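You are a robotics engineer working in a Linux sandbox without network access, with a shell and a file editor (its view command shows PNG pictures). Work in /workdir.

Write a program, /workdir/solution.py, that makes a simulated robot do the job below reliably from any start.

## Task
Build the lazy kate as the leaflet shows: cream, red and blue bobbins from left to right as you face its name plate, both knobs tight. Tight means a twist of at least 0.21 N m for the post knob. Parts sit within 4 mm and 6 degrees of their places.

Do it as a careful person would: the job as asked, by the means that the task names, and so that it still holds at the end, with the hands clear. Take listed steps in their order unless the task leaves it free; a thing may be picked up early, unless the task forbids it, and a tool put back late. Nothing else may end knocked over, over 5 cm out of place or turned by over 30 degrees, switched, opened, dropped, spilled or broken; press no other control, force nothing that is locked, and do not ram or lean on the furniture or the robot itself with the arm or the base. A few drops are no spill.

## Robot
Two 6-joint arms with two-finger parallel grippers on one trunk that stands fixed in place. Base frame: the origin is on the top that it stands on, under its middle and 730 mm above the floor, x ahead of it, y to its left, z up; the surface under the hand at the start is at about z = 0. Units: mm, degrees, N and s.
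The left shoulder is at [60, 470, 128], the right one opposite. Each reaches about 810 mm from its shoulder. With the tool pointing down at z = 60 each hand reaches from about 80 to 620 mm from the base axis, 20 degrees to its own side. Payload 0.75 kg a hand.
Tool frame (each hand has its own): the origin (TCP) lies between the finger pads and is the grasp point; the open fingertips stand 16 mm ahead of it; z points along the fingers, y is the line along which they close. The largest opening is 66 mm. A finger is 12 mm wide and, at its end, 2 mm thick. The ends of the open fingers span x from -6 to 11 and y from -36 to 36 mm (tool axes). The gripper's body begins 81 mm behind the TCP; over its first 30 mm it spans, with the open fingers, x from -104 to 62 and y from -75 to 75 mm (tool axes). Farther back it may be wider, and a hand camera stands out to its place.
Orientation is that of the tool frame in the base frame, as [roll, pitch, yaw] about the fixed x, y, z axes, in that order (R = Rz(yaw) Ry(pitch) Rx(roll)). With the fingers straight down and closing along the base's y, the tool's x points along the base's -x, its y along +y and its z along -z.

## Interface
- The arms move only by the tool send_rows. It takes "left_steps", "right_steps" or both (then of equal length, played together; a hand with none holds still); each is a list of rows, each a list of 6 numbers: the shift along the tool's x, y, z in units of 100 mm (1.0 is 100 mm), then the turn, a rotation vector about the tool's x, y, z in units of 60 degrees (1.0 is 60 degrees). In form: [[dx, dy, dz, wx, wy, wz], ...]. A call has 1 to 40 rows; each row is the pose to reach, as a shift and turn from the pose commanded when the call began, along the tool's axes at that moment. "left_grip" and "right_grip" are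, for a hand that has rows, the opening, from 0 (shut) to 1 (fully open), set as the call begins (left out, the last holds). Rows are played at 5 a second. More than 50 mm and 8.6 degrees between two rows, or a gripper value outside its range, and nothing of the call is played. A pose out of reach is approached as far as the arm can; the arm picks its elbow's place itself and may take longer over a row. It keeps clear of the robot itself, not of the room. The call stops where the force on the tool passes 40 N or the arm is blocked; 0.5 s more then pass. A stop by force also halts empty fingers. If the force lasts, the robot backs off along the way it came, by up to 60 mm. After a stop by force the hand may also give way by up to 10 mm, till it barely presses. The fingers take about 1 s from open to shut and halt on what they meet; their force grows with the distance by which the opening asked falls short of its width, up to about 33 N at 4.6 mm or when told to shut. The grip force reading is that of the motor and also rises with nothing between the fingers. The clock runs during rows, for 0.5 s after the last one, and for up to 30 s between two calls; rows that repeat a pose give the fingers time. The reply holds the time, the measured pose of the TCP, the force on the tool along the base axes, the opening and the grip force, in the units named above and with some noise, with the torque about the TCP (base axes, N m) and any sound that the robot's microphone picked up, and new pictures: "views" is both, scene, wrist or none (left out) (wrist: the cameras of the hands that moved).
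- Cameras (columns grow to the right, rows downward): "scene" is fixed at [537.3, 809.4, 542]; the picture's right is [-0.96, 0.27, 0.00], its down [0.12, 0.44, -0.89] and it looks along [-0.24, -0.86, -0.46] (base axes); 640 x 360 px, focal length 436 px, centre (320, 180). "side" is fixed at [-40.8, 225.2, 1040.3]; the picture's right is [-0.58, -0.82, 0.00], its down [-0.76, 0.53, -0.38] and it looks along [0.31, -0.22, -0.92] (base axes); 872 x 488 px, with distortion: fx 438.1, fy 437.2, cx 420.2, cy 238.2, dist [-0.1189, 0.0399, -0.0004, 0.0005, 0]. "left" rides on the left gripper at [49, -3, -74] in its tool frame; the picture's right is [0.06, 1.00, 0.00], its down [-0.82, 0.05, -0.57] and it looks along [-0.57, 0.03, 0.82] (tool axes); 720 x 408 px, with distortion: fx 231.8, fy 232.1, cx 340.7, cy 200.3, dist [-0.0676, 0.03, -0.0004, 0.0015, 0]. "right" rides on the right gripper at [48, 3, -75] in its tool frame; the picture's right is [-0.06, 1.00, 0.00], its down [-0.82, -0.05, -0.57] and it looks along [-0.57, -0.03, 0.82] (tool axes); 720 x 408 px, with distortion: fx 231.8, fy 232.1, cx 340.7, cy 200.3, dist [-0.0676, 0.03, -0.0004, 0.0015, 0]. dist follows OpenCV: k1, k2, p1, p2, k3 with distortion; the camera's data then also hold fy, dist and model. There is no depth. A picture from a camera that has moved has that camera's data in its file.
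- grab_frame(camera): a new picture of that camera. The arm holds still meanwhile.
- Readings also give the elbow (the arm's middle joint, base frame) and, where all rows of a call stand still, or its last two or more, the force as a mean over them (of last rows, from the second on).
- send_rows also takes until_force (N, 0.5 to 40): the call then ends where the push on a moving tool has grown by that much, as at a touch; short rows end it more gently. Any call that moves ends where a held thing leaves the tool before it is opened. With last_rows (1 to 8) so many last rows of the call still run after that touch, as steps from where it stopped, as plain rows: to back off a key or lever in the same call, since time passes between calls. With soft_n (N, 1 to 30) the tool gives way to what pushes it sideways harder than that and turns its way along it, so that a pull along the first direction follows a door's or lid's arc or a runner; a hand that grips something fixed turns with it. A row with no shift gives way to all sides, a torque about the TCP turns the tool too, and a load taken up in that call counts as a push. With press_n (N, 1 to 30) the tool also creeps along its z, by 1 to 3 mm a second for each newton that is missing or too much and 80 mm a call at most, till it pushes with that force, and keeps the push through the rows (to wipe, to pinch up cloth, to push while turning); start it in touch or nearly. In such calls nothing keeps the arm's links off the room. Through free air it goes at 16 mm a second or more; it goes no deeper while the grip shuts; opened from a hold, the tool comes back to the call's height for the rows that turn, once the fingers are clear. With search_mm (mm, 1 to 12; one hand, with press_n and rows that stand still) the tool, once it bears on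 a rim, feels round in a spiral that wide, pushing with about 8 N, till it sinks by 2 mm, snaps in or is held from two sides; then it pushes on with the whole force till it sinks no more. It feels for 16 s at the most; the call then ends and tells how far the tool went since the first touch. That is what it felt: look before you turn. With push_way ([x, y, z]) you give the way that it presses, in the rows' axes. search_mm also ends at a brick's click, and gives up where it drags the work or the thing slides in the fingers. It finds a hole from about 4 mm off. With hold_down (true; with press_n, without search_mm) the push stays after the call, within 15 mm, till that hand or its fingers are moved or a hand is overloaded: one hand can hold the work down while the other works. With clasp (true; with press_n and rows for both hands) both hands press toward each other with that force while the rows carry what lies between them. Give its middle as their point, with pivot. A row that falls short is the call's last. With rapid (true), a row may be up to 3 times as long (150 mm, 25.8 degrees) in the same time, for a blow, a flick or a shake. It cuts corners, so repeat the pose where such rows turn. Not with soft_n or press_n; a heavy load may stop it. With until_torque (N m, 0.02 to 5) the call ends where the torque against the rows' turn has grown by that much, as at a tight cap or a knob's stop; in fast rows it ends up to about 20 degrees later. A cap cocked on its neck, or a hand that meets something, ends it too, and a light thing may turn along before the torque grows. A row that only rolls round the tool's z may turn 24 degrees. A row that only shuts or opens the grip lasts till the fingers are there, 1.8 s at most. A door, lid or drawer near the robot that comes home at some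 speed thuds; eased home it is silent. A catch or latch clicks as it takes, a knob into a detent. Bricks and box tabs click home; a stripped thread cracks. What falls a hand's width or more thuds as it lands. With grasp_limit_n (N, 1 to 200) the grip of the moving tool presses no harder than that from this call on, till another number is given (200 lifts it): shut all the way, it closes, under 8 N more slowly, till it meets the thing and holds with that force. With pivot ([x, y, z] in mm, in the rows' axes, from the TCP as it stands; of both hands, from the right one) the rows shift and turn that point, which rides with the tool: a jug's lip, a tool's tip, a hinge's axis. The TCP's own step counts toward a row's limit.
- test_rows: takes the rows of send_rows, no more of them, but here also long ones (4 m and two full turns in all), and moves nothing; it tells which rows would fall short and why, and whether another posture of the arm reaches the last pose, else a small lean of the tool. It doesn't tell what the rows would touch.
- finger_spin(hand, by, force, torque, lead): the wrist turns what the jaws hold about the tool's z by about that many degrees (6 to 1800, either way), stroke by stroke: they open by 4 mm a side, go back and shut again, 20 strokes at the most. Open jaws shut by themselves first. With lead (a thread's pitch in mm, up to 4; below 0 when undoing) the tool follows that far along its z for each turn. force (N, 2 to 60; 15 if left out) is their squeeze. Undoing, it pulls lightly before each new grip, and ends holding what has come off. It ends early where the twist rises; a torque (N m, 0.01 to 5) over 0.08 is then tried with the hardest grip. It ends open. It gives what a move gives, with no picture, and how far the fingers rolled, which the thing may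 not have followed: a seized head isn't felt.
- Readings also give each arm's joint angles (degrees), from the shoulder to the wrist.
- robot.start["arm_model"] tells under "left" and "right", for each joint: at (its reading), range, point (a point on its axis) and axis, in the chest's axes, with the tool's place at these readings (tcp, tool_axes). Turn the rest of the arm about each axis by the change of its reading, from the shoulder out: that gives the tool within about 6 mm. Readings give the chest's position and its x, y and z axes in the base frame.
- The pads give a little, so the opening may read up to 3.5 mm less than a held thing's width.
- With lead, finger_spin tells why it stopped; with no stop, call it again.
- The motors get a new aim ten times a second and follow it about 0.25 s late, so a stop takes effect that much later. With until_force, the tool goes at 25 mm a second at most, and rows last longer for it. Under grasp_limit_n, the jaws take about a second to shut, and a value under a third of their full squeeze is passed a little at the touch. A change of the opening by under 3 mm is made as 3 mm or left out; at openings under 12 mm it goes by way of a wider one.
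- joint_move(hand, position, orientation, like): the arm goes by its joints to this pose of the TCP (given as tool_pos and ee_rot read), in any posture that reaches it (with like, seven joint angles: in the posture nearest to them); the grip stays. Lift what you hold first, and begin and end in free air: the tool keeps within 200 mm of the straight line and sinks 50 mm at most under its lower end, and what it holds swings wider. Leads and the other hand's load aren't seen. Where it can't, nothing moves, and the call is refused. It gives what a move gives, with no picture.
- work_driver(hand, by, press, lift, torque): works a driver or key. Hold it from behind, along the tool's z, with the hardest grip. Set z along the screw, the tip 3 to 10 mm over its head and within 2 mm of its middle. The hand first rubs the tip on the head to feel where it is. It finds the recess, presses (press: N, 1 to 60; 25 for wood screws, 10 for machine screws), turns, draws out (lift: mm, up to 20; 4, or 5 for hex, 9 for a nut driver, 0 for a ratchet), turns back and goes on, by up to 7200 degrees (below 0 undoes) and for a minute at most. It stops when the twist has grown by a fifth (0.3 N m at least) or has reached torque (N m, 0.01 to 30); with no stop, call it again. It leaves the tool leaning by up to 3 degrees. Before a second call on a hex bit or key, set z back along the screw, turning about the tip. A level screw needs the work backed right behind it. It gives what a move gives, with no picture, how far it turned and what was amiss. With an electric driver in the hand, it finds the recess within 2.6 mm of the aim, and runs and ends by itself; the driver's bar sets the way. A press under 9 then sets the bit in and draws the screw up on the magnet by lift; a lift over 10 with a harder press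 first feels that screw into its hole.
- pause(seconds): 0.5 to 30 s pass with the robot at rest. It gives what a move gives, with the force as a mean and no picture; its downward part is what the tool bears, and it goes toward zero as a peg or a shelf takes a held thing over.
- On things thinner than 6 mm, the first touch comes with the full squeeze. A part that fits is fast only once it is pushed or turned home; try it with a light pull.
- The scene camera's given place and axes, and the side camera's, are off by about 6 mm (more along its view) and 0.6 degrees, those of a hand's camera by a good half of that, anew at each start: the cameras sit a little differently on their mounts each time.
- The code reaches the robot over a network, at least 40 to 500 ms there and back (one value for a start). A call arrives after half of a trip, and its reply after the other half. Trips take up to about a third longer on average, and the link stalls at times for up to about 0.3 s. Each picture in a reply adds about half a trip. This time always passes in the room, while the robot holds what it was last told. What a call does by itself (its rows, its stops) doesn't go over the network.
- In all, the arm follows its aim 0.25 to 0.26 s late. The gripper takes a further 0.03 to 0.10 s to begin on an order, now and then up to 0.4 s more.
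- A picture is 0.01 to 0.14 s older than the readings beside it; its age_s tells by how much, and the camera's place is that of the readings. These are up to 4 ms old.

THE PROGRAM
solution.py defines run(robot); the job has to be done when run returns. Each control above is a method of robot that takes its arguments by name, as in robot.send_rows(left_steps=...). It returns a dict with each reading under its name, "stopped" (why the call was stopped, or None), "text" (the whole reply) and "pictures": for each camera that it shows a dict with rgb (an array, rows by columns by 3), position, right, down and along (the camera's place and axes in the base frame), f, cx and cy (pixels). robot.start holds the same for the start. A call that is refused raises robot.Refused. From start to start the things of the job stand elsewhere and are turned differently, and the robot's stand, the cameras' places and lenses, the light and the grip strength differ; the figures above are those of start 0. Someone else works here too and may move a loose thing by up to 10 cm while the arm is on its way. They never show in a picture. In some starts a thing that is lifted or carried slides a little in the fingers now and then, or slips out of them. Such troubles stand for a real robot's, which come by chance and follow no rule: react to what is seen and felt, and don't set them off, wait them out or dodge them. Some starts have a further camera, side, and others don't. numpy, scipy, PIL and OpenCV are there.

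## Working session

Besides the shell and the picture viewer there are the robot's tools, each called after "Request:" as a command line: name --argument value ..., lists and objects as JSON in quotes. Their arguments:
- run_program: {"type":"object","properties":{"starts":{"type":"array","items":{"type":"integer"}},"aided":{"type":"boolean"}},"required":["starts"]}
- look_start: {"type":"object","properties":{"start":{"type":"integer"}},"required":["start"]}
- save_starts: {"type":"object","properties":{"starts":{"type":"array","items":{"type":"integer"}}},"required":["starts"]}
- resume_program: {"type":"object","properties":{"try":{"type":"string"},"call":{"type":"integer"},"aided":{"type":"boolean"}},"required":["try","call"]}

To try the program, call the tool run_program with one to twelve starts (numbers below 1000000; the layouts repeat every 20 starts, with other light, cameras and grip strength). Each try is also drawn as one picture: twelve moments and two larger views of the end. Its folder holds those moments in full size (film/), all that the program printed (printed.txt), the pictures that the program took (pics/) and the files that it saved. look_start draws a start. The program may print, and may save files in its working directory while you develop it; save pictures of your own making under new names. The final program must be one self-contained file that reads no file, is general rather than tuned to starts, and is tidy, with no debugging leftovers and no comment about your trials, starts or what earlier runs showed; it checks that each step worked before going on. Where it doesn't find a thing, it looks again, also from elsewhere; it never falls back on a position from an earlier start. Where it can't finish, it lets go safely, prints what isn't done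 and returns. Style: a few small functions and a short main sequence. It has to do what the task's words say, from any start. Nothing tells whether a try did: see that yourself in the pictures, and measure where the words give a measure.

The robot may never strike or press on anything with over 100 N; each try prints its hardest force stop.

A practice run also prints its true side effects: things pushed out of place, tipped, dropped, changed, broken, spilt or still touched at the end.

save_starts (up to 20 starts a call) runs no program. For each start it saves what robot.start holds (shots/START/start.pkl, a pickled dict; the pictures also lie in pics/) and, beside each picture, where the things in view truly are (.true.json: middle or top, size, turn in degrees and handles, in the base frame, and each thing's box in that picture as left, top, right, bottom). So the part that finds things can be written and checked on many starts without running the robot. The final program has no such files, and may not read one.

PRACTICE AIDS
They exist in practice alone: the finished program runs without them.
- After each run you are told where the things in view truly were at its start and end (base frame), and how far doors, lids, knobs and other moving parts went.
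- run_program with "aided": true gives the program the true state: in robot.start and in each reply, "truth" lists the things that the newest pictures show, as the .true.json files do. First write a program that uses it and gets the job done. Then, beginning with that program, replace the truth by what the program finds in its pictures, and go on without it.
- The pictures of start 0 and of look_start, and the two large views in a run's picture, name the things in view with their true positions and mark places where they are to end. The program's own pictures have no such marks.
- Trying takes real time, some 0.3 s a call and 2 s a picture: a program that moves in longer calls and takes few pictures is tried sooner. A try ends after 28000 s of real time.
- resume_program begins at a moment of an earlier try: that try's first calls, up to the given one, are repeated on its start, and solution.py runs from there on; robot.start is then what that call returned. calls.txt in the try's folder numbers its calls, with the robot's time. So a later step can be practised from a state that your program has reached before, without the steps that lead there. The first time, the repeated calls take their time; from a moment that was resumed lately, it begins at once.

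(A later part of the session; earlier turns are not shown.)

```bash
cd /workdir/dev; cat src/30_arm.py src/40_vision.py
```

```text
# ---------------------------------------------------------------- the arms

UPPER_ARM, FOREARM, HAND = np.array([60., 0, 300]), 300.0, 199.7
JOINT_AXES = (Z, Y, Y, X, Y, X)
JOINT_LOW = np.array([-170, -70, 22, -110, 14, -168])
JOINT_HIGH = np.array([170, 66, 168, 110, 119, 168])
WRIST_TO_TOOL = pose(X * HAND, turn(Y * 90))
ELBOW_ROOM = 70     # how far an elbow may swing outward of its shoulder: a wall may stand there
MAX_OPENING = 66.0
CAMERA = np.array([48.5, 0, -74.5])


def finger_solids(side):
    tip = [(x, side * y, 16) for x in (-0.8, 9.2) for y in (0, 1.7)]
    root = [(x, side * y, -30) for x in (-17, 18) for y in (0, 22)]
    return [Solid(tip + root, 'black', 1.5), box((-25, 28), (0, side * 25), (-81, -30), step=4)]


FINGERS = {side: finger_solids(side) for side in (-1, 1)}
GRIPPER = [box((-28, 28), (-74, 74), (-105, -80), step=4), box((-104, -30), (-23, 23), (-138, -92), step=4),
           box((28, 62), (-14, 14), (-93, -71), step=4), box((-32, 32), (-40, 40), (-225, -105), step=5)]
UPPER_LINK = box((-30, 75), (-35, 35), (100, 325), step=8)
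FORE_LINK = box((0, 300), (-35, 35), (-30, 30), step=8)


def hand_solids(T, opening):
    fingers = [(solid, T @ pose(Y * side * opening / 2)) for side in (-1, 1) for solid in FINGERS[side]]
    return fingers + [(solid, T) for solid in GRIPPER]


def link_poses(root, q):
    """The frames after each of the six joints."""
    frames = [root]
    for offset, axis, angle in zip((0 * X, 0 * X, UPPER_ARM, X * FOREARM, 0 * X, 0 * X), JOINT_AXES, q - [0, 0, 90, 0, 0, 0]):
        frames.append(frames[-1] @ pose(offset, turn(axis * angle)))
    return frames[1:]


def forward(root, q):
    return link_poses(root, q)[-1] @ WRIST_TO_TOOL


def inverse(root, T):
    """Joint angles for a tool pose, elbow up; an arm that is too short is given stretched."""
    W = inv(root) @ T @ inv(WRIST_TO_TOOL)
    x, y, z = W[:3, 3]
    reach, upper = norm(W[:3, 3]), norm(UPPER_ARM)
    rise = np.arcsin(z / reach)
    up = (rise + np.arccos(np.clip((upper ** 2 + reach ** 2 - FOREARM ** 2) / (2 * upper * reach), -1, 1))) / RAD
    fore = (rise - np.arccos(np.clip((FOREARM ** 2 + reach ** 2 - upper ** 2) / (2 * FOREARM * reach), -1, 1))) / RAD
    waist, shoulder = np.arctan2(y, x) / RAD, np.arctan2(UPPER_ARM[2], UPPER_ARM[0]) / RAD - up
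    M = (turn(Z * waist) @ turn(-Y * fore)).T @ W[:3, :3]
    wrist = np.arctan2(M[1, 0], -M[2, 0]), np.arccos(np.clip(M[0, 0], -1, 1)), np.arctan2(M[0, 1], M[0, 2])
    return np.r_[waist, shoulder, 90 - shoulder - fore, np.array(wrist) / RAD]


def timed(root, path, pace):
    """Rows along a path of joint postures that start and end gently."""
    tools = [forward(root, q) for q in path]
    legs = [max(norm(gap(B, A)[:3]) / pace, norm(gap(B, A)[3:]) / 6.5, np.abs(b - a).max() / 7, 1e-6)
            for A, B, a, b in zip(tools, tools[1:], path, path[1:])]
    marks = np.r_[0, np.cumsum(legs)]
    count = int(np.ceil(marks[-1])) + (2 if marks[-1] > 1 else 0)
    speeds = np.minimum(np.minimum(np.arange(1, count + 1), np.arange(count, 0, -1)) / 2, 1)
    return [np.array([np.interp(t, marks, column) for column in path.T]) for t in np.cumsum(speeds) / speeds.sum() * marks[-1]]


class Arm:
    """One arm.  Joint angles are as read; tool poses are true ones, by the calibration."""

    # joint offsets, the arm's foot (shift, tilt), the camera's mount (shift, turn)
    ERROR_SPREAD = np.array([2, 2, 2, 4, 4, 5] + [8, 8, 4, 0.7, 0.7] + [5, 5, 7, 0.5, 0.5, 0.5])

    def __init__(self, robot, side):
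        self.robot, self.side = robot, side
        self.root = pose(np.add(robot.start['arm_model'][side]['point'][1], robot.start['chest position']))
        self.outward = np.sign(self.root[1, 3])
        self.foot = Obstacles([(solid, np.eye(4)) for solid in make_foot(self.root[:3, 3])])
        self.barred = []                        # postures that the robot would not take
        self.error, self.green = np.zeros(17), None
        self.load, self.grip = None, None       # the part in the hand and its pose in the tool frame
        self.read(robot.start)
        self.aim = self.q.copy()                # what the joints were last told
        self.sag = np.zeros(6)                  # how far they rest from their aim, friction aside
        self.way = np.zeros(6)                  # which way each was last driven

    def read(self, reply):
        angles = Rotation.from_euler('xyz', reply[self.side + '_ee_rot'], degrees=True)
        self.q = inverse(self.root, pose(reply[self.side + '_tool_pos'], angles.as_matrix()))
        self.opening = reply[self.side + '_opening']
        if self.load:
            self.load.T = self.tool() @ self.grip

    def hold(self, part):
        self.load, self.grip = part, inv(self.tool()) @ part.T

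    def true_root(self):
        return nudge(self.root, np.r_[self.error[6:11], 0])

    def links(self, q):
        return link_poses(self.true_root(), q + self.error[:6])

    def tool(self, q=None):
        return self.links(self.q if q is None else q)[-1] @ WRIST_TO_TOOL

    def joints(self, T):
        return inverse(self.true_root(), T) - self.error[:6]

    def allows(self, q, margin=0):
        if np.any(q < JOINT_LOW + margin) or np.any(q > JOINT_HIGH - margin):
            return False
        if margin >= 0 and any(norm(q - barred) < 12 for barred in self.barred):
            return False
        forward_lean = (turn(Y * q[1]) @ UPPER_ARM)[0]
        return forward_lean > 0 or forward_lean * np.sin(q[0] * RAD) * self.outward < ELBOW_ROOM

    def solids(self, q=None, opening=None):
        links = self.links(self.q if q is None else q)
        hand = hand_solids(links[-1] @ WRIST_TO_TOOL, self.opening if opening is None else opening)
        return hand + [(FORE_LINK, links[2]), (UPPER_LINK, links[1])]

    def own_room(self, q, opening):
        """How much nearer to the arm's own foot the robot's guard would let the hand come."""
        return self.foot.clearance(hand_solids(forward(self.root, q), opening), 30) - 10

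    def friction(self, q):
        """Half the angle by which each joint's aim can change before the joint follows."""
        lever = norm(self.tool(q)[:2, 3] - self.root[:2, 3])
        return np.array([0.1, 0.1 + lever / 1100, 0.3, 0.04, 0.04, 0.04])

    def send(self, aims, opening=None, **options):
        """Play joint aims as the rows of one call.  Gives the reply."""
        start = inv(forward(self.root, self.aim))
        steps = [start @ forward(self.root, q) for q in aims]
        options[self.side + '_steps'] = [np.r_[S[:3, 3] / 100, turn_of(S[:3, :3]) / 60].tolist() for S in steps]
        if opening is not None:
            options[self.side + '_grip'] = float(np.clip(opening / MAX_OPENING, 0, 1))
        try:
            reply = self.robot.send_rows(**options)
        except self.robot.Refused as refusal:
            raise Trouble('a move of the %s arm was refused: %s' % (self.side, refusal))
        self.read(reply)
        short = 'out of reach' in reply['text']
        self.aim = self.q.copy() if reply['stopped'] or short else np.array(aims[-1])
        if short:
            self.barred.append(np.array(aims[-1]))
            raise Trouble('the %s arm falls short of a pose' % self.side)
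        if reply['stopped'] and not ('until_torque' in options and 'torque' in reply['stopped']):
            raise Trouble('the %s arm was stopped: %s' % (self.side, reply['stopped']))
        return reply

    def roll(self, angle, pace, **options):
        """Turn the last joint alone, by `pace` degrees a row, and rest there.  Gives the reply."""
        angles = np.linspace(self.aim[5], angle, int(abs(angle - self.aim[5]) / pace) + 2)[1:]
        return self.send([np.r_[self.aim[:5], a] for a in (*angles, angle, angle, angle)], **options)

    def set_opening(self, opening):
        self.send([self.aim] * (2 + int(abs(self.opening - opening) / 13)), opening)

    def follow(self, path, pace=35.0, touching=False, opening=None):
        """Move through joint postures, allowing for sag and friction; pace is in mm a row."""
        path, before = np.array([self.q, *path]), self.q
        last = path[-1] - path[max(len(path) - 4, 0)]
        self.way = np.where(np.abs(last) > 0.1, np.sign(last), self.way)
        lead = self.sag + self.way * self.friction(path[-1])
        aims = timed(self.root, np.vstack([self.aim, path[1:] + lead]), pace)
        while len(aims) > 30:
            self.send(aims[:25], opening)
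            aims = aims[25:]
        self.send(aims + aims[-1:], opening)
        if not touching:
            self.sag += (path[-1] - self.q) * (1 if np.abs(self.q - before).max() > 5 else 0.6)

    def swing(self, q, opening=None):
        self.follow(np.linspace(self.q, q, 9)[1:], opening=opening)

    def straight(self, T):
        """Joint postures along the straight way to T."""
        start = self.tool()
        step = gap(T, start)
        count = int(max(norm(step[:3]) / 8, norm(step[3:]) / 3)) + 1
        return [self.joints(nudge(start, step * (k + 1) / count)) for k in range(count)]

    def move(self, T, pace=15.0, **options):
        path = self.straight(T)
        if not all(self.allows(q, -6) for q in path):
            raise Trouble('the %s arm cannot move there in a straight line' % self.side)
        self.follow(path, pace, **options)

    def settle(self, T, within=1.0, tries=3):
        """Correct the pose until the tool rests at T."""
        for _ in range(tries):
            miss = gap(T, self.tool())
            if norm(miss[:3]) < within and norm(miss[3:]) < 0.7:
                break
            self.move(T)


# ---------------------------------------------------------------- seeing

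# Middle and spread of log(R/G), log(B/G) and log(G), measured from the board's green.
COLOURS = {
    'green': ((0, 0, -0.05), (0.06, 0.07, 0.35)), 'table': ((0.22, -0.13, 0.75), (0.07, 0.06, 0.25)),
    'wood': ((0.36, -0.31, 0.35), (0.08, 0.11, 0.5)), 'brown': ((0.47, -0.17, -0.25), (0.08, 0.08, 0.35)),
    'black': ((0.19, 0.03, -0.4), (0.05, 0.08, 0.5)), 'steel': ((0.21, -0.08, 0.05), (0.1, 0.12, 0.55)),
    'cream': ((0.23, -0.09, 0.27), (0.04, 0.05, 0.22)), 'red': ((1.05, -0.3, -0.85), (0.25, 0.25, 0.5)),
    'blue': ((-0.2, 0.4, -0.5), (0.2, 0.17, 0.45)), 'brass': ((0.33, -0.55, 0.2), (0.13, 0.3, 0.6)),
    'shining brown': ((0.36, -0.04, 0.25), (0.04, 0.045, 0.25)), 'shaded brass': ((0.55, -1.1, -0.8), (0.12, 0.35, 0.45)),
    'gleam': ((0.16, 0.06, 0.3), (0.05, 0.06, 0.45))}
BLUR = 2.5      # mm beside a thing in which its colour runs into the ground's
LINEAR = ((np.arange(256) / 255) ** 2.2).astype(np.float32)


def tones(rgb):
    logs = np.log(cv2.GaussianBlur(rgb.astype(np.float32), (0, 0), 0.7) + 4)
    return np.dstack([logs[..., 0] - logs[..., 1], logs[..., 2] - logs[..., 1], logs[..., 1]])


def board_green(pictures):
    """The tone of the board in one camera: the greenest large cluster of middling brightness."""
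    t = np.vstack([tones(picture['rgb'])[:150:3, ::3].reshape(-1, 3) for picture in pictures])
    t = t[(t[:, 0] < 0.1) & (t[:, 1] < 0.1) & (t[:, 2] > 3.8) & (t[:, 2] < 5.2)]
    if len(t) < 200:
        raise Lost('the kit board is not in sight')
    return np.median(t[t[:, 0] < np.percentile(t[:, 0], 10) + 0.06], axis=0)


def likeness(tone, colour):
    shades = [np.float32(COLOURS[name]) for name in COLOURS if name.endswith(colour)]
    return np.max([np.exp(-0.25 * (((tone - middle) / spread) ** 2).sum(-1)) for middle, spread in shades], axis=0)


def sample(image, pixels):
    flat = np.float32(pixels).reshape(-1, 2)
    padded = np.resize(flat, (len(flat) // 256 + 1, 256, 2))
    values = cv2.remap(image, padded, None, cv2.INTER_LINEAR, borderMode=cv2.BORDER_REPLICATE)
    return values.reshape((-1,) + image.shape[2:])[:len(flat)].reshape(pixels.shape[:-1] + image.shape[2:])


class View:
    """A picture of a hand camera with the pose that the camera truly had."""

    SLACK_SPREAD = np.array([0.4] * 3 + [0.06] * 3)

    def __init__(self, arm, q, picture, in_sight, lenience=0.0):
        """in_sight: the robot's own solids; lenience: how far an edge counts where its colour is wrong."""
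        self.arm, self.q, self.opening, self.in_sight, self.lenience = arm, q, arm.opening, in_sight, lenience
        self.rgb = picture['rgb']
        axes = Rotation.from_matrix(np.c_[picture['right'], picture['down'], picture['along']]).as_matrix()
        self.mount = inv(forward(arm.root, q)) @ pose(picture['position'], axes)
        self.focal = np.array([picture['f'], picture.get('fy', picture['f'])])
        self.centre = np.array([picture['cx'], picture['cy']]) - 0.5
        self.dist = np.array(picture.get('dist', np.zeros(5)), float)
        self.light = cv2.GaussianBlur(LINEAR[self.rgb], (0, 0), 0.6)
        self.tone = tones(self.rgb) - arm.green
        self.slack, self.beliefs = np.zeros(6), {}
        self.update()

    def update(self):
        self.tool = nudge(self.arm.tool(self.q), self.slack)
        self.T = self.tool @ self.mount @ pose(self.arm.error[11:14], turn(self.arm.error[14:]))
        self.eye, self.into, self.heading = self.T[:3, 3], inv(self.T), heading_of(self.T[:3, 2])
        self.fingers = [(solid, self.tool @ pose(Y * side * self.opening / 2)) for side in (-1, 1) for solid in FINGERS[side]]

    def project(self, points):
        local = apply(self.into, points)
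        x, y = np.moveaxis(np.clip(local[..., :2] / np.maximum(local[..., 2:], 1e-3), -3, 3), -1, 0)
        k1, k2, p1, p2, k3 = self.dist
        r2 = x * x + y * y
        grow = 1 + r2 * (k1 + r2 * (k2 + r2 * k3))
        bent = x * grow + 2 * p1 * x * y + p2 * (r2 + 2 * x * x), y * grow + p1 * (r2 + 2 * y * y) + 2 * p2 * x * y
        return np.stack(bent, -1) * self.focal + self.centre

    def frames(self, points, border=4):
        pixels = self.project(points)
        inside = (pixels > border).all(-1) & (pixels < np.array(self.rgb.shape[1::-1]) - border).all(-1)
        return inside & (apply(self.into, points)[..., 2] > 10)

    def sees(self, points, things, own_fingers=False, berth=-0.4):
        """Which points are in the picture and hidden by nothing known, with that wide a berth round the things."""
        seen = self.frames(points)
        for placed, slack in ((self.fingers, 0.4 if own_fingers else -1.2), (self.in_sight, -2), (solids_of(things), -berth)):
            seen[seen] = ~hidden(self.eye, points[seen], placed, slack)
        return seen

    def shows(self, colour, points):
        """From 0 to 1: how surely the picture has this colour at these points, and not the board's or the table's."""
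        if colour not in self.beliefs:
            odds = {name: likeness(self.tone, name) ** 2 for name in (colour, 'green', 'table')}
            beliefs = {name: odd / (sum(odds.values()) + 0.03) for name, odd in odds.items()}
            border = np.prod([cv2.dilate(beliefs[name], np.ones((5, 5))) for name in ('green', 'table')], axis=0)
            self.beliefs[colour] = beliefs[colour] * (1 - border)
        return sample(self.beliefs[colour], self.project(points))

    def outline(self, thing, things, own_fingers=False):
        """Indices of the thing's edge rows that show as outlines or holes, a few pixels apart."""
        edges = thing.edges
        toward = apply(inv(thing.T), self.eye) - edges[:, :3]
        toward /= norm(toward, axis=1)[:, None]
        first, second = (toward * edges[:, 6:9]).sum(1), (toward * edges[:, 9:12]).sum(1)
        mouth = (edges[:, 6:9] == edges[:, 9:12]).all(1)
        rows = np.flatnonzero(((first * second < 0) | (mouth & (first > 0.4))) & (thing.colours != ''))
        cells = (self.project(apply(thing.T, edges[rows, :3])) / 3).round() @ [1, 4096]
        rows = rows[np.unique(cells, return_index=True)[1]]
        return rows[self.sees(apply(thing.T, edges[rows, :3]), things, own_fingers)]

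    def match(self, thing, rows, reach):
        """Search across these edges.  Gives points, pixels per mm across, offsets and trust."""
        points = apply(thing.T, thing.edges[rows, :3])
        pixels = self.project(points)
        slopes = np.stack([self.project(points + 0.1 * axis) - pixels for axis in (X, Y, Z)], -1) / 0.1
        along = np.einsum('nij,nj->ni', slopes, thing.edges[rows, 3:6] @ thing.T[:3, :3].T)
        along /= norm(along, axis=1)[:, None] + 1e-9
        across = along[:, ::-1] * [1, -1]
        inward = np.einsum('ni,nij,nj->n', across, slopes, thing.edges[rows, 12:] @ thing.T[:3, :3].T)
        across *= np.where(inward > 0, -1, 1)[:, None]
        steps = np.arange(-reach - 2.5, reach + 2.6, 0.5)
        lines = pixels[:, None] + steps[:, None] * across[:, None]
        light = sum(sample(self.light, lines + k * along[:, None]) for k in (-1, 0, 1)) / 3
        tone, colours, own = sample(self.tone, lines), thing.colours[rows], np.zeros(lines.shape[:2])
        if thing.name == 'rod' and abs(thing.T[2, 2]) < 0.7:      # lying, it gleams along its middle: only hue marks its flanks
            light, colours = (light / (light.sum(-1, keepdims=True) + 1e-4) ** 0.93) ** 2.2, np.full(len(rows), 'gleam')
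        for colour in set(colours):
            own[colours == colour] = likeness(tone[colours == colour], colour)
        step = norm(light[:, 4:] - light[:, :-4], axis=2)[:, 2:-2]
        left, top, right = step[:, :-2], step[:, 1:-1], step[:, 2:]
        contrast = top / (norm(light[:, 7:-3] + light[:, 3:-7], axis=2) + 0.02)
        inside, outside = np.maximum(own[:, 1:-9], self.lenience), own[:, 9:-1]
        trust = ((top >= left) & (top > right)) * np.minimum(contrast / 0.15, 1) ** 2 * inside * (1 - 0.7 * outside)
        best = (trust * np.exp(-0.5 * (steps[5:-5] / reach) ** 2)).argmax(1)
        pick = np.arange(len(rows)), best
        peak = 0.25 * (left - right)[pick] / np.minimum((left - 2 * top + right)[pick], -1e-9)
        return points, np.einsum('ni,nij->nj', across, slopes), steps[5:-5][best] + np.clip(peak, -0.5, 0.5), trust[pick]


def twist(points, slopes, about):
    """Pixels across each edge per mm and degree of a nudge about a point."""
    return np.c_[slopes, np.cross(points - about, slopes) * RAD]


def error_slopes(view, points, slopes, on_hand):
    """Pixels across each edge per unit of the arm's calibration."""
    arm, axes = view.arm, view.T[:3, :3]
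    camera = twist(points, slopes, view.eye)
    joints = [twist(points, slopes, link[:3, 3])[:, 3:] @ (link[:3, :3] @ axis) for link, axis in zip(arm.links(view.q), JOINT_AXES)]
    body = np.c_[np.transpose(joints), twist(points, slopes, arm.root[:3, 3])[:, :5]] * (not on_hand)
    return -np.c_[body, camera[:, :3] @ axes, camera[:, 3:] @ axes]


def adjust(views, things, spreads, reaches, guides=(), arms=()):
    """Fit poses to the edges in the views.

    spreads maps each thing to be fitted to how far it may be off (a nudge, or a matrix of six nudges);
    guides are fixed things that steady the views; arms are calibrated along; all things may hide edges.
    """
    starts = {thing: thing.T for thing in spreads}
    items = list(spreads) + list(arms) + list(views)
    spread = [np.array(s, float) for s in spreads.values()] + [Arm.ERROR_SPREAD] * len(arms) + [View.SLACK_SPREAD] * len(views)
    ends = np.cumsum([len(s) for s in spread])
    slot = {item: slice(end - len(s), end) for item, s, end in zip(items, spread, ends)}
    stiffness = block_diag(*(np.diag(s ** -2) if s.ndim == 1 else inv(s @ s.T) for s in spread))
    for reach in reaches:
        blocks = []
        for view in views:
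            tips = [Thing('finger', [solid], T=T) for solid, T in view.fingers[::2]] if view.arm in arms else []
            for thing in list(spreads) + list(guides) + tips:
                rows = view.outline(thing, things, thing in tips)
                if thing in tips:
                    rows = rows[thing.edges[rows, 2] > -12]
                if not len(rows):
                    continue
                points, slopes, offsets, trust = view.match(thing, rows, reach)
                A = np.zeros((len(rows), ends[-1]))
                if thing in spreads:
                    A[:, slot[thing]] = twist(points, slopes, thing.T[:3, 3])
                if thing not in tips:
                    A[:, slot[view]] = -twist(points, slopes, view.tool[:3, 3])
                if view.arm in arms:
                    A[:, slot[view.arm]] = error_slopes(view, points, slopes, thing in tips)
                blocks.append((A, offsets, trust))
        if not blocks:
            return
        A, offsets, trust = (np.concatenate(column) for column in zip(*blocks))
        now = np.concatenate([gap(thing.T, starts[thing]) for thing in spreads] + [a.error for a in arms] + [v.slack for v in views])
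        change = np.zeros(len(now))
        for width in (0.7, 0.5, 0.35, 0.3):
            weights = trust / (1 + ((offsets - A @ change) / (width * reach)) ** 2) ** 2 * (3 / reach) ** 2
            change = np.linalg.solve((A.T * weights) @ A + stiffness, A.T @ (weights * offsets) - stiffness @ now)
        for thing in spreads:
            thing.T = nudge(thing.T, change[slot[thing]])
        for arm in arms:
            arm.error = arm.error + change[slot[arm]]
        for view in views:
            view.slack = view.slack + change[slot[view]]
            view.update()


def support(views, thing, things):
    """The share of the thing's outline that the views confirm, and how much outline they show."""
    found = [view.match(thing, rows, 2)[2:] for view in views if len(rows := view.outline(thing, things))]
    if not found:
        return 0.0, 0
    offsets, trust = (np.concatenate(column) for column in zip(*found))
    return float(np.mean(np.exp(-offsets ** 2 / 1.5) * np.minimum(trust / 0.3, 1))), len(offsets)


# The table as a grid, seen from above.
CELL = 4.0
GRID = np.stack(np.meshgrid(np.arange(20, 600, CELL), np.arange(-620, 621, CELL), indexing='ij'), -1)


def colour_map(views, height, things, colour):
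    """For each cell at this height, how much the views that see it show the colour."""
    points = np.c_[GRID.reshape(-1, 2), np.full(GRID[..., 0].size, height)]
    total, count = np.zeros(len(points)), np.zeros(len(points))
    for view in views:
        near = np.flatnonzero(norm(points[:, :2] - view.eye[:2], axis=1) < 1.6 * (view.eye[2] - height) + 60)
        near = near[view.sees(points[near], things, berth=BLUR)]
        total[near] += view.shows(colour, points[near])
        count[near] += 1
    return (total / (count + 0.7)).reshape(GRID.shape[:2])


def best_rectangle(score, half_size, headings):
    """The pose of the rectangle that stands out most from the score on each of its sides."""
    outer = np.multiply(half_size, 1.08) + 5
    reach = int(norm(outer + 18) / CELL) + 1
    offsets = np.stack(np.mgrid[-reach:reach + 1, -reach:reach + 1], -1) * CELL
    found = []
    for heading in headings:
        local = offsets @ turn(Z * heading)[:2, :2]
        beyond = np.concatenate([local - outer, -local - outer], -1)
        around = (beyond.max(-1) > 0) & (beyond.max(-1) < 18)
        masks = [(np.abs(local) <= half_size).all(-1)] + [around & (beyond.argmax(-1) == side) for side in range(4)]
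        inside, *sides = (cv2.filter2D(np.float32(score), -1, np.float32(mask / mask.sum())) for mask in masks)
        sums = inside - (np.max(sides, axis=0) + np.mean(sides, axis=0)) / 2
        found.append((sums.max(), heading, tuple(GRID.reshape(-1, 2)[sums.argmax()])))
    _, heading, (x, y) = max(found)
    return pose((x, y, 0), turn(Z * heading))


def on_table(shift, heading):
    """The spread of a thing that stands flat."""
    return [shift, shift, 1e-3, 1e-3, 1e-3, heading]


def pivoted(T, point, axes, spread):
    """The spread of a thing at T that shifts along these axes and turns about them through a point."""
    nudges = block_diag(axes, axes) * spread
    nudges[:3, 3:] = np.cross(nudges[3:, 3:].T * RAD, T[:3, 3] - point).T
    return nudges


def calibrate(views, arms, board, base):
    """Find the board and the base, and with them the errors of both arms and their cameras."""
    board.T = best_rectangle(colour_map(views, BOARD_TOP, [], 'green'), (165, 440), range(-30, 31, 2))
    base.T = board.T @ BASE_ON_BOARD
    both = [board, base]
    adjust(views, both, {board: on_table(20, 3)}, (45, 35, 25, 18, 12, 8), arms=arms)
    base.T = best_rectangle(colour_map(views, BASE_TOP, [], 'wood'), (55, 155), range(-45, 46, 3))
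    adjust(views, both, {board: on_table(20, 3), base: on_table(20, 5)}, (12, 8, 6, 4, 3, 2, 2), arms=arms)
    return min(support(views, thing, both)[0] for thing in both)
```

```bash
cd /workdir/dev; cat src/45_finding.py src/50_bench.py
```

```text
# ---------------------------------------------------------------- finding the parts

def nearest_views(views, place, things, count=5):
    clear = [view for view in views if view.sees(place[None], things)[0]]
    return sorted(clear, key=lambda view: norm(view.eye - place))[:count]


def try_pose(views, part, T, others, spread=(10, 10, 3, 10, 10, 15), reaches=(14, 9, 6, 4, 3, 2)):
    """Fit the part from a guess.  Gives how well the views bear it out, and the fitted pose."""
    part.T = T
    adjust(views, others + [part], {part: spread}, reaches)
    share, count = support(views, part, others + [part])
    return share * min(count / 30, 1), part.T


def laid(part, R, place, board, base):
    """The pose of a part that lies turned by R on whatever is at that place."""
    under = [top for thing, top in ((base, BASE_TOP), (board, BOARD_TOP))
             if thing.solids[0].distance(apply(inv(thing.T), (*place[:2], top))) < 1]
    return pose((*place[:2], max(under, default=0) - (part.corners @ R[2]).min()), R)


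def level(part):
    """The way of lying flat that is nearest to the part's pose."""
    longest = np.ptp(part.corners, axis=0).argmax()
    ways = [turn(Z * heading) @ R for R in part.rests for heading in range(0, 360, 6)]
    return max(ways, key=lambda R: abs(R[:, longest] @ part.T[:3, longest]))


def skin_match(views, part, others, nudges=np.zeros((1, 6))):
    """The area in the pictures where the part's skin has its own colour, for each nudge of the part; and its whole area."""
    points, normals = apply(part.T, part.skin[:, :3]), part.skin[:, 3:] @ part.T[:3, :3].T
    moved = points + nudges[:, None, :3] + np.cross(nudges[:, None, 3:] * RAD, points - part.T[:3, 3])
    right, whole = np.zeros(len(nudges)), 1e-12
    for view in views:
        distance = norm(view.eye - points, axis=1)
        facing = ((view.eye - points) * normals).sum(1) / distance
        seen, area = facing > 0.25, facing / distance ** 2
        seen[seen] = view.sees(points[seen], others, berth=BLUR) & ~hidden(view.eye, points[seen], part.placed())
        whole += area[seen].sum()
        for colour in set(part.skin_colours[seen]):
            rows = seen & (part.skin_colours == colour)
            right += view.shows(colour, moved[:, rows]) @ area[rows]
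    return right, whole


def colouring(views, part, others):
    """From 0 to 1: how plainly the part has its own colour where the views show it."""
    right, whole = skin_match(views, part, others)
    return min(right[0] / whole / 0.55, 1)


def by_colour(views, part, R, place, others):
    """Shift a part that lies turned by R onto the most of its colour near a place.  Gives the amount and the pose."""
    size = np.ptp(part.corners, axis=0)
    axes = turn(Z * heading_of(R[:, size.argmax()])) * (max(size.max() / 2.5, part.width), part.width, 0)
    for reach, count in ((0.6, 7), (0.13, 5)):
        part.T = laid(part, R, place, *others[:2])
        steps = np.array(list(itertools.product(*[np.linspace(-reach, reach, count)] * 2, [0])))
        right, whole = skin_match(views, part, others, np.c_[steps @ axes.T, 0 * steps])
        place = place + axes @ steps[np.argmax(right * (1 - 0.05 * norm(steps, axis=1)))]
    return right.max() - 0.4 * whole, laid(part, R, place, *others[:2])


def snuggled(views, part, T, others):
    """A pose near T in which the part covers more of its colour: a thin thing's edges are only found from very near."""
    across = np.array(list(itertools.product(*[(-1, 0, 1)] * 2, [0], *[(-1, 0, 1)] * 2, [0])))
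    along = np.outer(np.arange(-24, 25, 2), np.r_[Z, 0 * Z])
    part.T = T
    for steps in (4 * across, 3 * across, 2 * across, along, 2 * across, across, along / 2):
        nudges = steps @ block_diag(*[part.T[:3, :3].T] * 2)
        right, _ = skin_match(views, part, others, nudges)
        part.T = nudge(part.T, nudges[np.argmax(right * (1 - 0.001 * norm(steps, axis=1)))])
    return part.T


def try_lying(views, part, T, others):
    """Fit a part that lies loose; a fit that floats, sinks into something or has the wrong colour counts for less.

    Gives the fit's worth, the area that it accounts for, and the pose.
    """
    share, T = try_pose(views, part, T, others, (6, 6, 2, 6, 6, 10), (9, 6, 4, 3, 2))
    obstacles = Obstacles(solids_of(others))
    air = max(abs(obstacles.clearance(part.placed(shifted(T, -Z * fall)), 25) + fall) for fall in (0, 4))
    likelihood = (1 + 0.05 * np.abs(T[2, :3]).max() ** 8) / (1 + (air / 7) ** 2)
    return share * colouring(views, part, others) * likelihood, skin_match(views, part, others)[0][0], T


def best_pose(views, part, R, place, others):
    """The best fit near a place, among the ways in which the part may lie there."""
    near = nearest_views(views, place, others)
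    flat, *leaning = [by_colour(near, part, R @ turn(lean), place, others) for lean in [0 * X, *part.leans]]
    likeliest = [T for _, T in [flat, *sorted(leaning, key=lambda guess: -guess[0])[:6]]]
    if part.name == 'rod':
        likeliest = [snuggled(near, part, T, others) for T in likeliest[:3]]
    fits = [try_lying(near, part, T, others) for T in [laid(part, R, place, *others[:2]), *likeliest]]
    most = max(area for _, area, _ in fits) + 1e-12
    return max(((worth * area / most, T) for worth, area, T in fits), key=lambda fit: fit[0])


def candidates(views, part, others):
    """Fits of the part to its stands and to the patches of its colour: the clear ones, then the others, best first."""
    for at in STANDS.get(part.name, ()):
        T = others[0].T @ pose(at)
        if all(norm(thing.T[:3, 3] - T[:3, 3]) > 15 for thing in others):
            fit = try_pose(nearest_views(views, T[:3, 3], others), part, T, others, (2, 2, 0.5, 1, 1, 2), (6, 4, 3, 2))
            if fit[0] > SURE:
                yield fit
    doubtful = []
    for R in part.rests:
        corners = part.corners @ R.T
        half_size, height = np.maximum(np.abs(corners[:, :2]).max(0), CELL), -corners[:, 2].min()
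        headings = [0] if np.ptp(half_size) < 1 else range(0, 180, 3 if half_size.max() > 60 else 15)
        for floor, count in ((BOARD_TOP - 1, 6), (BASE_TOP, 2)):
            score = colour_map(views, floor + height + min(height, 5), others, part.colour)
            for _ in range(count):
                T = best_rectangle(score, half_size, headings)
                score[(np.abs((GRID - T[:2, 3]) @ T[:2, :2]) < half_size + 6).all(-1)] = np.median(score)
                fit = best_pose(views, part, T[:3, :3] @ R, T[:3, 3] + Z * (floor + height), others)
                if fit[0] > CLEAR:
                    yield fit
                elif all(norm((fit[1] - T)[:3, 3]) > 10 or fit[0] > worth for worth, T in doubtful):
                    doubtful.append(fit)
    yield from sorted(doubtful, key=lambda fit: -fit[0])
# ---------------------------------------------------------------- the bench

# Tool poses of the left hand (place, heading, tilt); the right hand's are their mirror images.
PARKED = (230, 400, 290), 0, 0
SURVEY = [((220, 440, 255), 60, -25), ((230, 130, 270), 50, -25), ((240, 110, 250), 90, -20), ((320, 200, 245), -10, 30),
          ((380, 170, 250), -20, -5), ((220, 130, 245), -90, -10), ((430, 390, 245), -100, -25), ((230, 450, 250), -90, 15)]


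def posture(arm, place, heading, tilt):
    return arm.joints(pose(np.multiply(place, (1, arm.outward, 1)), pointing(heading * arm.outward, tilt)))


def strain(q):
    """How awkward a posture is: 0 well inside the joints' ranges."""
    room = np.minimum(q - JOINT_LOW, JOINT_HIGH - q)
    return np.sum(np.maximum(1 - room / [30, 20, 25, 60, 18, 60], 0) ** 2) * 3 + abs(q[3]) / 150 + abs(q[5]) / 400


def ways_out(arm, q):
    """Postures above and behind one."""
    T = arm.tool(q)
    lifted = [arm.joints(shifted(T @ pose(-Z * back), Z * up)) for up in (30, 75, 135, 210) for back in (0, 50)]
    return lifted + [p - [0, lean, 0, 0, 0, 0] for p in (q, lifted[3]) for lean in (12, 25)]


def ways_round(arm, q):
    """Postures all round one, to wriggle out of a tight spot."""
    steps = itertools.product((-45, -25, 0, 25), (-25, 0, 25), (5, 90), [0], [0], (-15, 0, 15))
    return [arm.joints(nudge(arm.tool(q), np.array(step, float))) for step in steps]


def shortest_path(nodes, free):
    """The nodes after the first on the shortest free way to the second, or None."""
    queue, reached = [(0, 0, [0])], set()
    while queue:
        _, length, path = heapq.heappop(queue)
        last = nodes[path[-1]]
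        if path[-1] in reached or (length and not free(nodes[path[-2]], last)):
            continue
        if path[-1] == 1:
            return [nodes[k] for k in path[1:]]
        reached.add(path[-1])
        for k, node in enumerate(nodes):
            further = length + norm(node - last) + 5
            heapq.heappush(queue, (further + norm(nodes[1] - node), further, path + [k]))


class Bench:
    """What is known of the table, and how the arms look and travel over it."""

    def __init__(self, robot):
        self.robot = robot
        self.arms = [Arm(robot, side) for side in ('left', 'right')]
        self.board, self.base, self.easel = make_board(), make_base(), make_easel()
        self.room = make_room([arm.root[:3, 3] for arm in self.arms])
        self.parts, self.views = [], []

    def other(self, arm):
        return self.arms[1 - self.arms.index(arm)]

    def things(self, *without):
        return [self.board, self.base, self.easel, self.room] + [part for part in self.parts if part not in without]

    def seat(self, part, y):
        """Where the part is to end, that far to the left of the base's middle."""
        return self.base.T @ pose((0, y, part.seat))

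    def mates(self, part, y):
        """The fitted rods or posts that the part goes onto."""
        return [each for each in self.parts if each.fitted and each.name == part.onto
                and norm((each.T - self.seat(part, y))[:2, 3]) < part.corners[:, 1].max()]

    def obstacles(self, arm, *without):
        return solids_of(self.things(arm.load, *without)) + self.other(arm).solids()

    def ready_for(self, part):
        """The bench as it will be once the steps before this part's are done."""
        later, loose = copy.copy(self), [each for each in self.parts if not each.fitted]
        later.parts = list(self.parts)
        for name, y in itertools.takewhile(lambda step: step[0] != part.name, STEPS):
            if each := next((each for each in loose if each.name == name), None):
                loose.remove(each)
                later.parts[self.parts.index(each)] = Thing(name, each.solids, T=self.seat(each, y))
        return later

    def look(self, arm, lenience=0.25):
        picture = self.robot.grab_frame(camera=arm.side)['pictures'][arm.side]
        return View(arm, arm.q, picture, self.other(arm).solids() + arm.solids()[-2:], lenience)

    def route(self, arm, goal, opening):
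        """Postures to pass through on a free way to the goal, as far from everything as can be had."""
        obstacles = Obstacles(self.obstacles(arm))

        def room(q):
            load = arm.load.placed(arm.tool(q) @ arm.grip) if arm.load else []
            return obstacles.clearance(arm.solids(q, opening) + load, arm.own_room(q, opening)) if arm.allows(q, -7) else -99

        def roomy(q):
            return room(q) > min(margin, *(r - 1 + 0.15 * norm(arm.tool(q)[:3, 3] - p) for r, p in ends))

        def free(a, b):
            steps = int(max(np.abs(b - a).max() / 4, norm(gap(arm.tool(a), arm.tool(b))[:3]) / min(margin + 2, 12))) + 2
            postures = np.linspace(a, b, steps)
            return all(map(roomy, np.vstack([postures[2::5], postures])))

        ends = [(room(q), arm.tool(q)[:3, 3]) for q in (arm.q, goal)]
        stops = [*ways_out(arm, arm.q), *ways_out(arm, goal), posture(arm, *PARKED), posture(arm, (300, 200, 380), -30, 20)]
        tight = [near for q in (arm.q, goal) if room(q) < 19 for near in ways_round(arm, q)]
        for margin, more in ((19, []), (10, []), (4, []), (4, tight), (1, tight)):
            if path := shortest_path([arm.q, goal, *filter(roomy, stops + more)], free):
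                return path
        raise Trouble('no free way for the %s arm' % arm.side)

    def travel(self, arm, goal, opening=None):
        widest = arm.opening if opening is None else max(opening, arm.opening)
        for stop in self.route(arm, goal, widest):
            if np.abs(stop - arm.q).max() > 2:
                arm.swing(stop, opening)
        if opening is not None and abs(arm.opening - opening) > 3:
            arm.set_opening(opening)

    def park(self, arm):
        self.travel(arm, posture(arm, *PARKED), MAX_OPENING)

    def park_both(self):
        for arm in sorted(self.arms, key=lambda arm: arm.opening, reverse=True):
            self.park(arm)

    def viewpoints(self, arm, place, subject=(), keep_clear=(), unlike=(), slopes=(25, 45, 70), nearest=150):
        """Postures from which the arm's camera sees a place, the best first.

        Nearness counts, and a line of sight across the headings in `unlike`.
        """
        ranked = []
        for reach, slope, heading in itertools.product(nearest + np.array([0, 40, 90, 160, 250]), slopes, range(0, 360, 15)):
            ray, R = pointing(heading, 90 - slope)[:, 2], pointing(heading, 76 - slope)
            q = arm.joints(pose(place - ray * reach - R @ CAMERA, R))
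            if arm.allows(q, 3):
                across = sum(min(abs(np.sin((heading - other) * RAD)), 0.8) for other in unlike)
                ranked.append((reach / 100 + strain(q) - 4 * across, q, place - ray * reach))
        obstacles = Obstacles(self.obstacles(arm) + list(keep_clear))
        points = place + 7 * np.array([X, -X, Y, -Y, Z])
        screens = self.obstacles(arm, *subject)
        for _, q, eye in sorted(ranked, key=lambda entry: entry[0]):
            if not hidden(eye, points, screens).any() and obstacles.clearance(arm.solids(q, MAX_OPENING), arm.own_room(q, MAX_OPENING)) > 18:
                yield q

    def look_at(self, arm, place, lenience=0.0, **how):
        """Bring the camera to see a place; None where it cannot."""
        for q in itertools.islice(self.viewpoints(arm, place, **how), 3):
            try:
                self.travel(arm, q, MAX_OPENING)
            except Trouble:
                continue
            return self.look(arm, lenience)

    def survey(self, aside):
        """Picture the whole table with both hands; `aside` (0, 1 or 2) varies from where."""
        self.views = []
        for arm in self.arms:
            arm.swing(posture(arm, *PARKED), MAX_OPENING)
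        for arm in self.arms:
            shots = []
            for place, heading, tilt in SURVEY:
                arm.swing(posture(arm, place + aside * np.array([12, -25, 0]), heading - aside * 12, tilt))
                shots.append((arm.q, self.robot.grab_frame(camera=arm.side)['pictures'][arm.side]))
            arm.swing(posture(arm, *PARKED))
            arm.green = board_green([picture for _, picture in shots])
            self.views += [View(arm, q, picture, self.other(arm).solids() + arm.solids(q)[-2:]) for q, picture in shots]

    def calibrate(self):
        for aside in range(3):
            self.survey(aside)
            if calibrate(self.views, self.arms, self.board, self.base) > SURE:
                self.easel.T = self.board.T
                return
        raise Lost('the kit board and the base are not where the cameras can make them out')

    def look_round(self, place, subject=(), count=2, unlike=(), **how):
        """Views of a place from different sides."""
        views = []
        self.park_both()
        for arm in sorted(self.arms, key=lambda arm: norm(arm.root[:3, 3] - place)):
            while len(views) < count and (view := self.look_at(arm, place, subject=subject, unlike=[*unlike, *(v.heading for v in views)], **how)):
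                views.append(view)
            self.park(arm)
        return views

    def closer_look(self, part):
        """Check a doubtful find from nearby, and tell how well it holds up."""
        part.views = self.look_round(part.T[:3, 3], [part], slopes=part.slopes, lenience=part.lenience)
        share, part.T = best_pose(part.views, part, level(part), part.T[:3, 3], self.things(part))
        say('closer', part.name, share, part.T[:3, 3], part.T[2, 2])
        return share

    def find(self, part, views):
        """Search the views for a part, and add it to the known things."""
        last, fits = part.T, candidates(views, part, self.things())
        self.parts.append(part)
        for share, part.T in itertools.islice(fits, 4):
            part.views = views
            part.straighten()
            if (share > CLEAR and part.T[2, 2] > 0.7) or (share > 0.15 and self.closer_look(part) > part.sure):
                part.straighten()
                say('found', part.name, share, part.T[:3, 3], part.T[2, 2])
                return True
        self.parts.remove(part)
        part.T = last
        return False

    def search(self, part):
        """Look for a part all over the table, from other places than at first."""
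        for aside in (1, 2):
            self.park_both()
            self.survey(aside)
            if self.find(part, self.views):
                return
        raise Lost('a %s is nowhere to be seen' % part.name)

    def find_again(self, part):
        """Look for a part that is no longer where it was: first round about there, then everywhere."""
        self.parts, last = [each for each in self.parts if each is not part], part.T[:3, 3]
        views = [view for slopes in ((55, 75), (35, 45)) for view in self.look_round(np.r_[last[:2], 50], slopes=slopes, nearest=240)]
        if not self.find(part, views):
            self.search(part)
        part.seen_twice = norm(part.T[:3, 3] - last) < 6

    def find_name_plate(self):
        """Turn the base's frame so that its x points away from someone who faces the name plate."""
        ys = np.tile(np.arange(-140, 141, 4), 3)
        face = apply(self.base.T, np.c_[np.full(len(ys), -55.5), ys, np.repeat((23, 29, 35), len(ys) // 3)])
        for view in self.look_round(apply(self.base.T, (-64, 0, 30)), count=1, slopes=(25, 45), unlike=[90]):
            hue, seen = sample(view.tone, view.project(face))[:, :2], view.sees(face, self.things())
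            middle, ends = hue[seen & (abs(ys) < 40)], hue[seen & (abs(ys) > 60)]
            if min(len(middle), len(ends)) > 10:
                say('plate', view.eye, np.median(middle, axis=0) * 100, np.median(ends, axis=0) * 100, len(middle), len(ends))
                if norm(np.median(middle, axis=0) - np.median(ends, axis=0)) < 0.2:
                    self.base.T = self.base.T @ pose(R=turn(Z * 180))
                return
        raise Lost('the side of the base that has the name plate cannot be made out')
```

```bash
cd /workdir/dev; cat src/60_plan.py; cat src/80_job.py
```

```text
# ---------------------------------------------------------------- choosing grasps

HOVER = 25.0    # how far above its mouth a part is first measured
LIFT = 45.0

# The pose of the part while the fingers shut or open, and how wide they stand round it.
Stance = namedtuple('Stance', 'cost T opening')
Plan = namedtuple('Plan', 'cost part arm grasp take leave')


def backed(T, share=1.0):
    """Where the open hand stands before it comes to a tool pose, and after it."""
    return shifted(T @ pose(-Z * 30 * share), Z * 35 * share)


class Site:
    """A place where one arm is to take or leave a part."""

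    def __init__(self, bench, arm, part, options, top):
        """options are (cost, pose of the part); top is the height to which the part is lifted there."""
        self.arm, self.part, self.options, self.top = arm, part, options, top
        placed = bench.obstacles(arm, part)
        middle = min(T[2, 3] for _, T in options)
        low = [apply(T, solid.corners)[:, 2].max() < middle for solid, T in placed]
        self.floors = Obstacles([pair for pair, is_low in zip(placed, low) if is_low])
        self.walls = Obstacles([pair for pair, is_low in zip(placed, low) if not is_low])

    def reachable(self, G):
        """The options that the arm reaches with this grasp, the easiest first."""
        found = []
        for cost, T in self.options:
            if (T @ G)[2, 2] < -0.2 and self.arm.allows(q := self.arm.joints(T @ G), 2):
                found.append((cost + strain(q), T))
        return sorted(found, key=lambda entry: entry[0])

    def room(self, tool, rise, opening):
        """The hand's least clearance on its ways in and out; fingertips may all but touch the floor."""
        least = 12.0
        for T in (tool, backed(tool, 0.4), backed(tool), shifted(tool, Z * rise / 2), shifted(tool, Z * rise)):
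            q = self.arm.joints(T)
            solids = self.arm.solids(q, opening)
            if least < 2.5 or not self.arm.allows(q) or self.floors.clearance(solids[0:4:2], 1) < -0.8:
                return 0.0
            least = min(least, self.arm.own_room(q, opening))
            least = self.floors.clearance([solids[1], *solids[3:]], self.walls.clearance(solids, least))
        return least

    def best(self, G, reachable, bound):
        """The cheapest stance under the bound, or None."""
        best = None
        for cost, T in reachable:
            for extra, opening in ((0, min(self.part.width + 18, MAX_OPENING)), (1, self.part.width + 8)):
                if cost + extra < bound and (room := self.room(T @ G, self.top - T[2, 3], opening)) >= 2.5:
                    total = cost + extra + ((12 - room) / 5) ** 2
                    if total < bound:
                        best, bound = Stance(total, T, opening), total
        return best


def best_plan(bench, part, goals, top, grasps):
    """The best way for either arm to bring the part to one of the goals, given as (cost, pose)."""
    tries, best = [], None
    for arm in bench.arms:
        sites = Site(bench, arm, part, part.as_gripped(), part.T[2, 3] + LIFT), Site(bench, arm, part, goals, top)
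        for G, cost in grasps:
            if all(lists := [site.reachable(G) for site in sites]):
                tries.append((cost + lists[0][0][0] + lists[1][0][0], cost, arm, G, sites, lists))
    for _, cost, arm, G, sites, lists in sorted(tries, key=lambda entry: entry[0]):
        bound = (best.cost if best else 99) - cost
        take = sites[0].best(G, lists[0], bound - lists[1][0][0])
        leave = take and sites[1].best(G, lists[1], bound - take.cost)
        if leave:
            best = Plan(cost + take.cost + leave.cost, part, arm, G, take, leave)
    return best


def seat_goals(part, seat):
    return [(drop / 25, shifted(T, Z * drop)) for T in part.alike(seat) for drop in part.drops]


def fitting_plan(bench, part, seat):
    return best_plan(bench.ready_for(part), part, seat_goals(part, seat), part.entry + HOVER, part.grasps)


def leaving_stance(bench, arm, goals, top):
    """The best of the goals for the part in the hand as it is gripped now, or None."""
    site, G = Site(bench, arm, arm.load, goals, top), inv(arm.grip)
    return site.best(G, site.reachable(G), 99)


def free_spots(bench, part, R):
    """Poses for the part on bare parts of the board, the roomiest and most central first."""
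    floors = bench.board.solids[:2] + bench.room.solids[:1]
    obstacles, spots = Obstacles([pair for pair in solids_of(bench.things(part)) if pair[0] not in floors]), []
    headings = (0,) if R is UPRIGHT else range(0, 360, 45)
    for x, y, heading in itertools.product((-130, -60, 0, 55, 132), range(-360, 361, 60), headings):
        T = bench.board.T @ pose((x, y, BOARD_TOP - (part.corners @ R[2]).min()), turn(Z * heading) @ R)
        if (room := obstacles.clearance(part.placed(T), 35)) > 10:
            spots.append((abs(T[1, 3]) / 20 + norm(T[:2, 3] - part.T[:2, 3]) / 15 - room, T))
    return [T for _, T in sorted(spots, key=lambda spot: spot[0])]


def moving_plan(bench, part, spot):
    return best_plan(bench, part, [(0, T) for T in part.alike(spot)], spot[2, 3] + LIFT, part.grasps + part.spare_grasps)


def staging_plan(bench, part, seat):
    """A way to set the part down where and how it can be gripped better."""
    now, plans = part.T, []
    for R in (*part.rests, ON_SIDE):
        for spot in free_spots(bench, part, R)[:16]:
            if plan := moving_plan(bench, part, spot):
                part.T = spot
                onward = fitting_plan(bench, part, seat)
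                if R is not part.rests[0] and not onward:
                    onward = moving_plan(bench, part, laid(part, part.rests[0], spot[:3, 3], bench.board, bench.base))
                part.T = now
                if onward or (R is ON_SIDE and now[2, 2] < -0.7):
                    plans.append((plan.cost + (onward.cost if onward else 10) + norm((spot - now)[:3, 3]) / 60, plan))
        if plans:
            return min(plans, key=lambda entry: entry[0])[1]


def drawing_plan(bench, rail):
    """A way to draw a rail that lies flat and too near the leaflet toward the robot; its stances are tool poses."""
    beyond = apply(inv(bench.board.T), rail.T[:3, 3])[0] - 120
    across = np.cross(rail.T[:3, 1], Z)
    across *= np.sign(across[0]) / norm(across)
    if beyond < 8 or across[0] < 0.7 or abs(rail.T[2, 0]) > 0.4:
        return None
    edge = max(apply(rail.T, rail.corners * (1, 0, 1)), key=lambda point: point[2] + 0.4 * point @ across)
    for tilt, slide in itertools.product((30, 37, 44, 51), (0, 35, -35)):
        tip = edge + across * 6 - Z * 4 + rail.T[:3, 1] * slide
        start = pose(tip, pointing(heading_of(across), tilt)) @ pose((-9, 0, -16))
        end = shifted(start, -across * (max(beyond, 20) + 2))
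        for arm in sorted(bench.arms, key=lambda arm: norm(arm.root[:3, 3] - tip)):
            site = Site(bench, arm, rail, [(0, shifted(rail.T, Z * 3))], 0)
            if min(site.room(T, 0, MAX_OPENING) for T in (start, end)) > 3:
                return Plan(0, rail, arm, None, Stance(0, start, MAX_OPENING), Stance(0, end, MAX_OPENING))


# ---------------------------------------------------------------- the job

def take_stock(bench):
    """Find every part of the kit, the tall ones first."""
    bobbins = [Bobbin(colour) for colour in ('red', 'cream', 'blue')]
    for part in [Post(), Post(), Rod(), Rod(), Rod(), *bobbins, Rail(), Whorl(), Whorl(), Whorl(), Knob(), Knob()]:
        if not bench.find(part, bench.views):
            bench.search(part)


def look_again(bench, plan):
    bench.find_again(plan.part)


def choose(bench, name, y, bound=99):
    """What to do next about a loose part of this name, and the plan for it; over the bound, it is rather moved first."""
    parts = sorted((part for part in bench.parts if part.name == name and not part.fitted),
                   key=lambda part: norm((part.T - bench.seat(part, y))[:2, 3]))
    plans = sorted(filter(None, (fitting_plan(bench, part, bench.seat(part, y)) for part in parts)), key=lambda plan: plan.cost)
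    if plans and plans[0].cost < bound:
        return pick_up, plans[0]
    for part in parts:
        if name == 'rail' and (plan := drawing_plan(bench, part)):
            return draw_nearer, plan
        if plan := staging_plan(bench, part, bench.seat(part, y)):
            return restage, plan
    if plans:
        return pick_up, plans[0]
    for part in parts:
        if not part.seen_twice:
            return look_again, Plan(0, part, None, None, None, None)
    raise Lost('a %s lies where no hand can grip it' % name)


def recover(bench, part, y):
    """Sort things out after a mishap with this part."""
    seat = bench.seat(part, y)
    at_seat = norm((part.T - seat)[:2, 3]) < 15
    for arm in bench.arms:
        if arm.load and holds(arm, part):
            if at_seat:
                carry(arm, at_height(part.T, part.entry + HOVER), 7)
            bench.park(bench.other(arm))
            return put_aside(bench, arm)
        if arm.load or arm.opening < part.width + 5:
            let_go(arm, min(part.width + 14, MAX_OPENING))
    views = at_seat and bench.look_round(seat[:3, 3], [part, *bench.mates(part, y)], slopes=(25, 45))
    if not (views and (is_seated(bench, part, y, views) or is_stuck(bench, part, views))):
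        bench.find_again(part)
    elif part.name == 'knob':
        part.fitted, part.views = False, views
        screw_on_again(bench, part)
        if not is_seated(bench, part, y, bench.look_round(seat[:3, 3], [part], slopes=(25, 45))):
            raise Trouble('the knob is tight but not down')


def fit(bench, name, y, only_ready=False):
    """One step of the leaflet, tried again after mishaps; or only bring the part to where it can be gripped."""
    part, troubled = None, False
    for attempt in range(20):
        try:
            if troubled and part:
                recover(bench, part, y)
            troubled = False
            if arm := next((arm for arm in bench.arms if arm.load), None):
                insert(bench, arm, y)
                troubled = not is_seated(bench, part, y, [bench.look(each) for each in bench.arms])
                continue
            bench.park_both()
            if part and part.fitted:
                return
            action, plan = choose(bench, name, y, 5.5 if only_ready and attempt < 3 else 99)
            part = plan.part
            say('PLAN', part.name, action.__name__, plan.arm and plan.arm.side, plan.cost, part.T[:3, 3], plan.leave and plan.leave.T[:3, 3])
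            if only_ready and action is pick_up:
                return
            action(bench, plan)
        except Trouble as trouble:
            say('TROUBLE', trouble)
            troubled = True
    raise Lost('the %s could not be fitted' % name)


def stand_clear(bench):
    """Put down whatever is still held and take both hands away."""
    for arm in bench.arms:
        with suppress(Trouble):
            if arm.load:
                put_aside(bench, arm)
    for arm in bench.arms:
        with suppress(Trouble):
            if arm.load or arm.opening < 30:
                let_go(arm, MAX_OPENING)
            bench.park(arm)


def run(robot):
    bench, steps = Bench(robot), list(STEPS)
    say('begin', bench)
    try:
        bench.calibrate()
        take_stock(bench)
        bench.find_name_plate()
        fit(bench, 'rail', 0, only_ready=True)
        while steps:
            fit(bench, *steps[0])
            steps.pop(0)
        print('The lazy kate is built, and both knobs are tight.')
    except (Trouble, Lost) as reason:
        say('LOST', reason)
        print('Stopped: %s. Not fitted: %s.' % (reason, ', '.join(name for name, _ in steps)))
        stand_clear(bench)
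```

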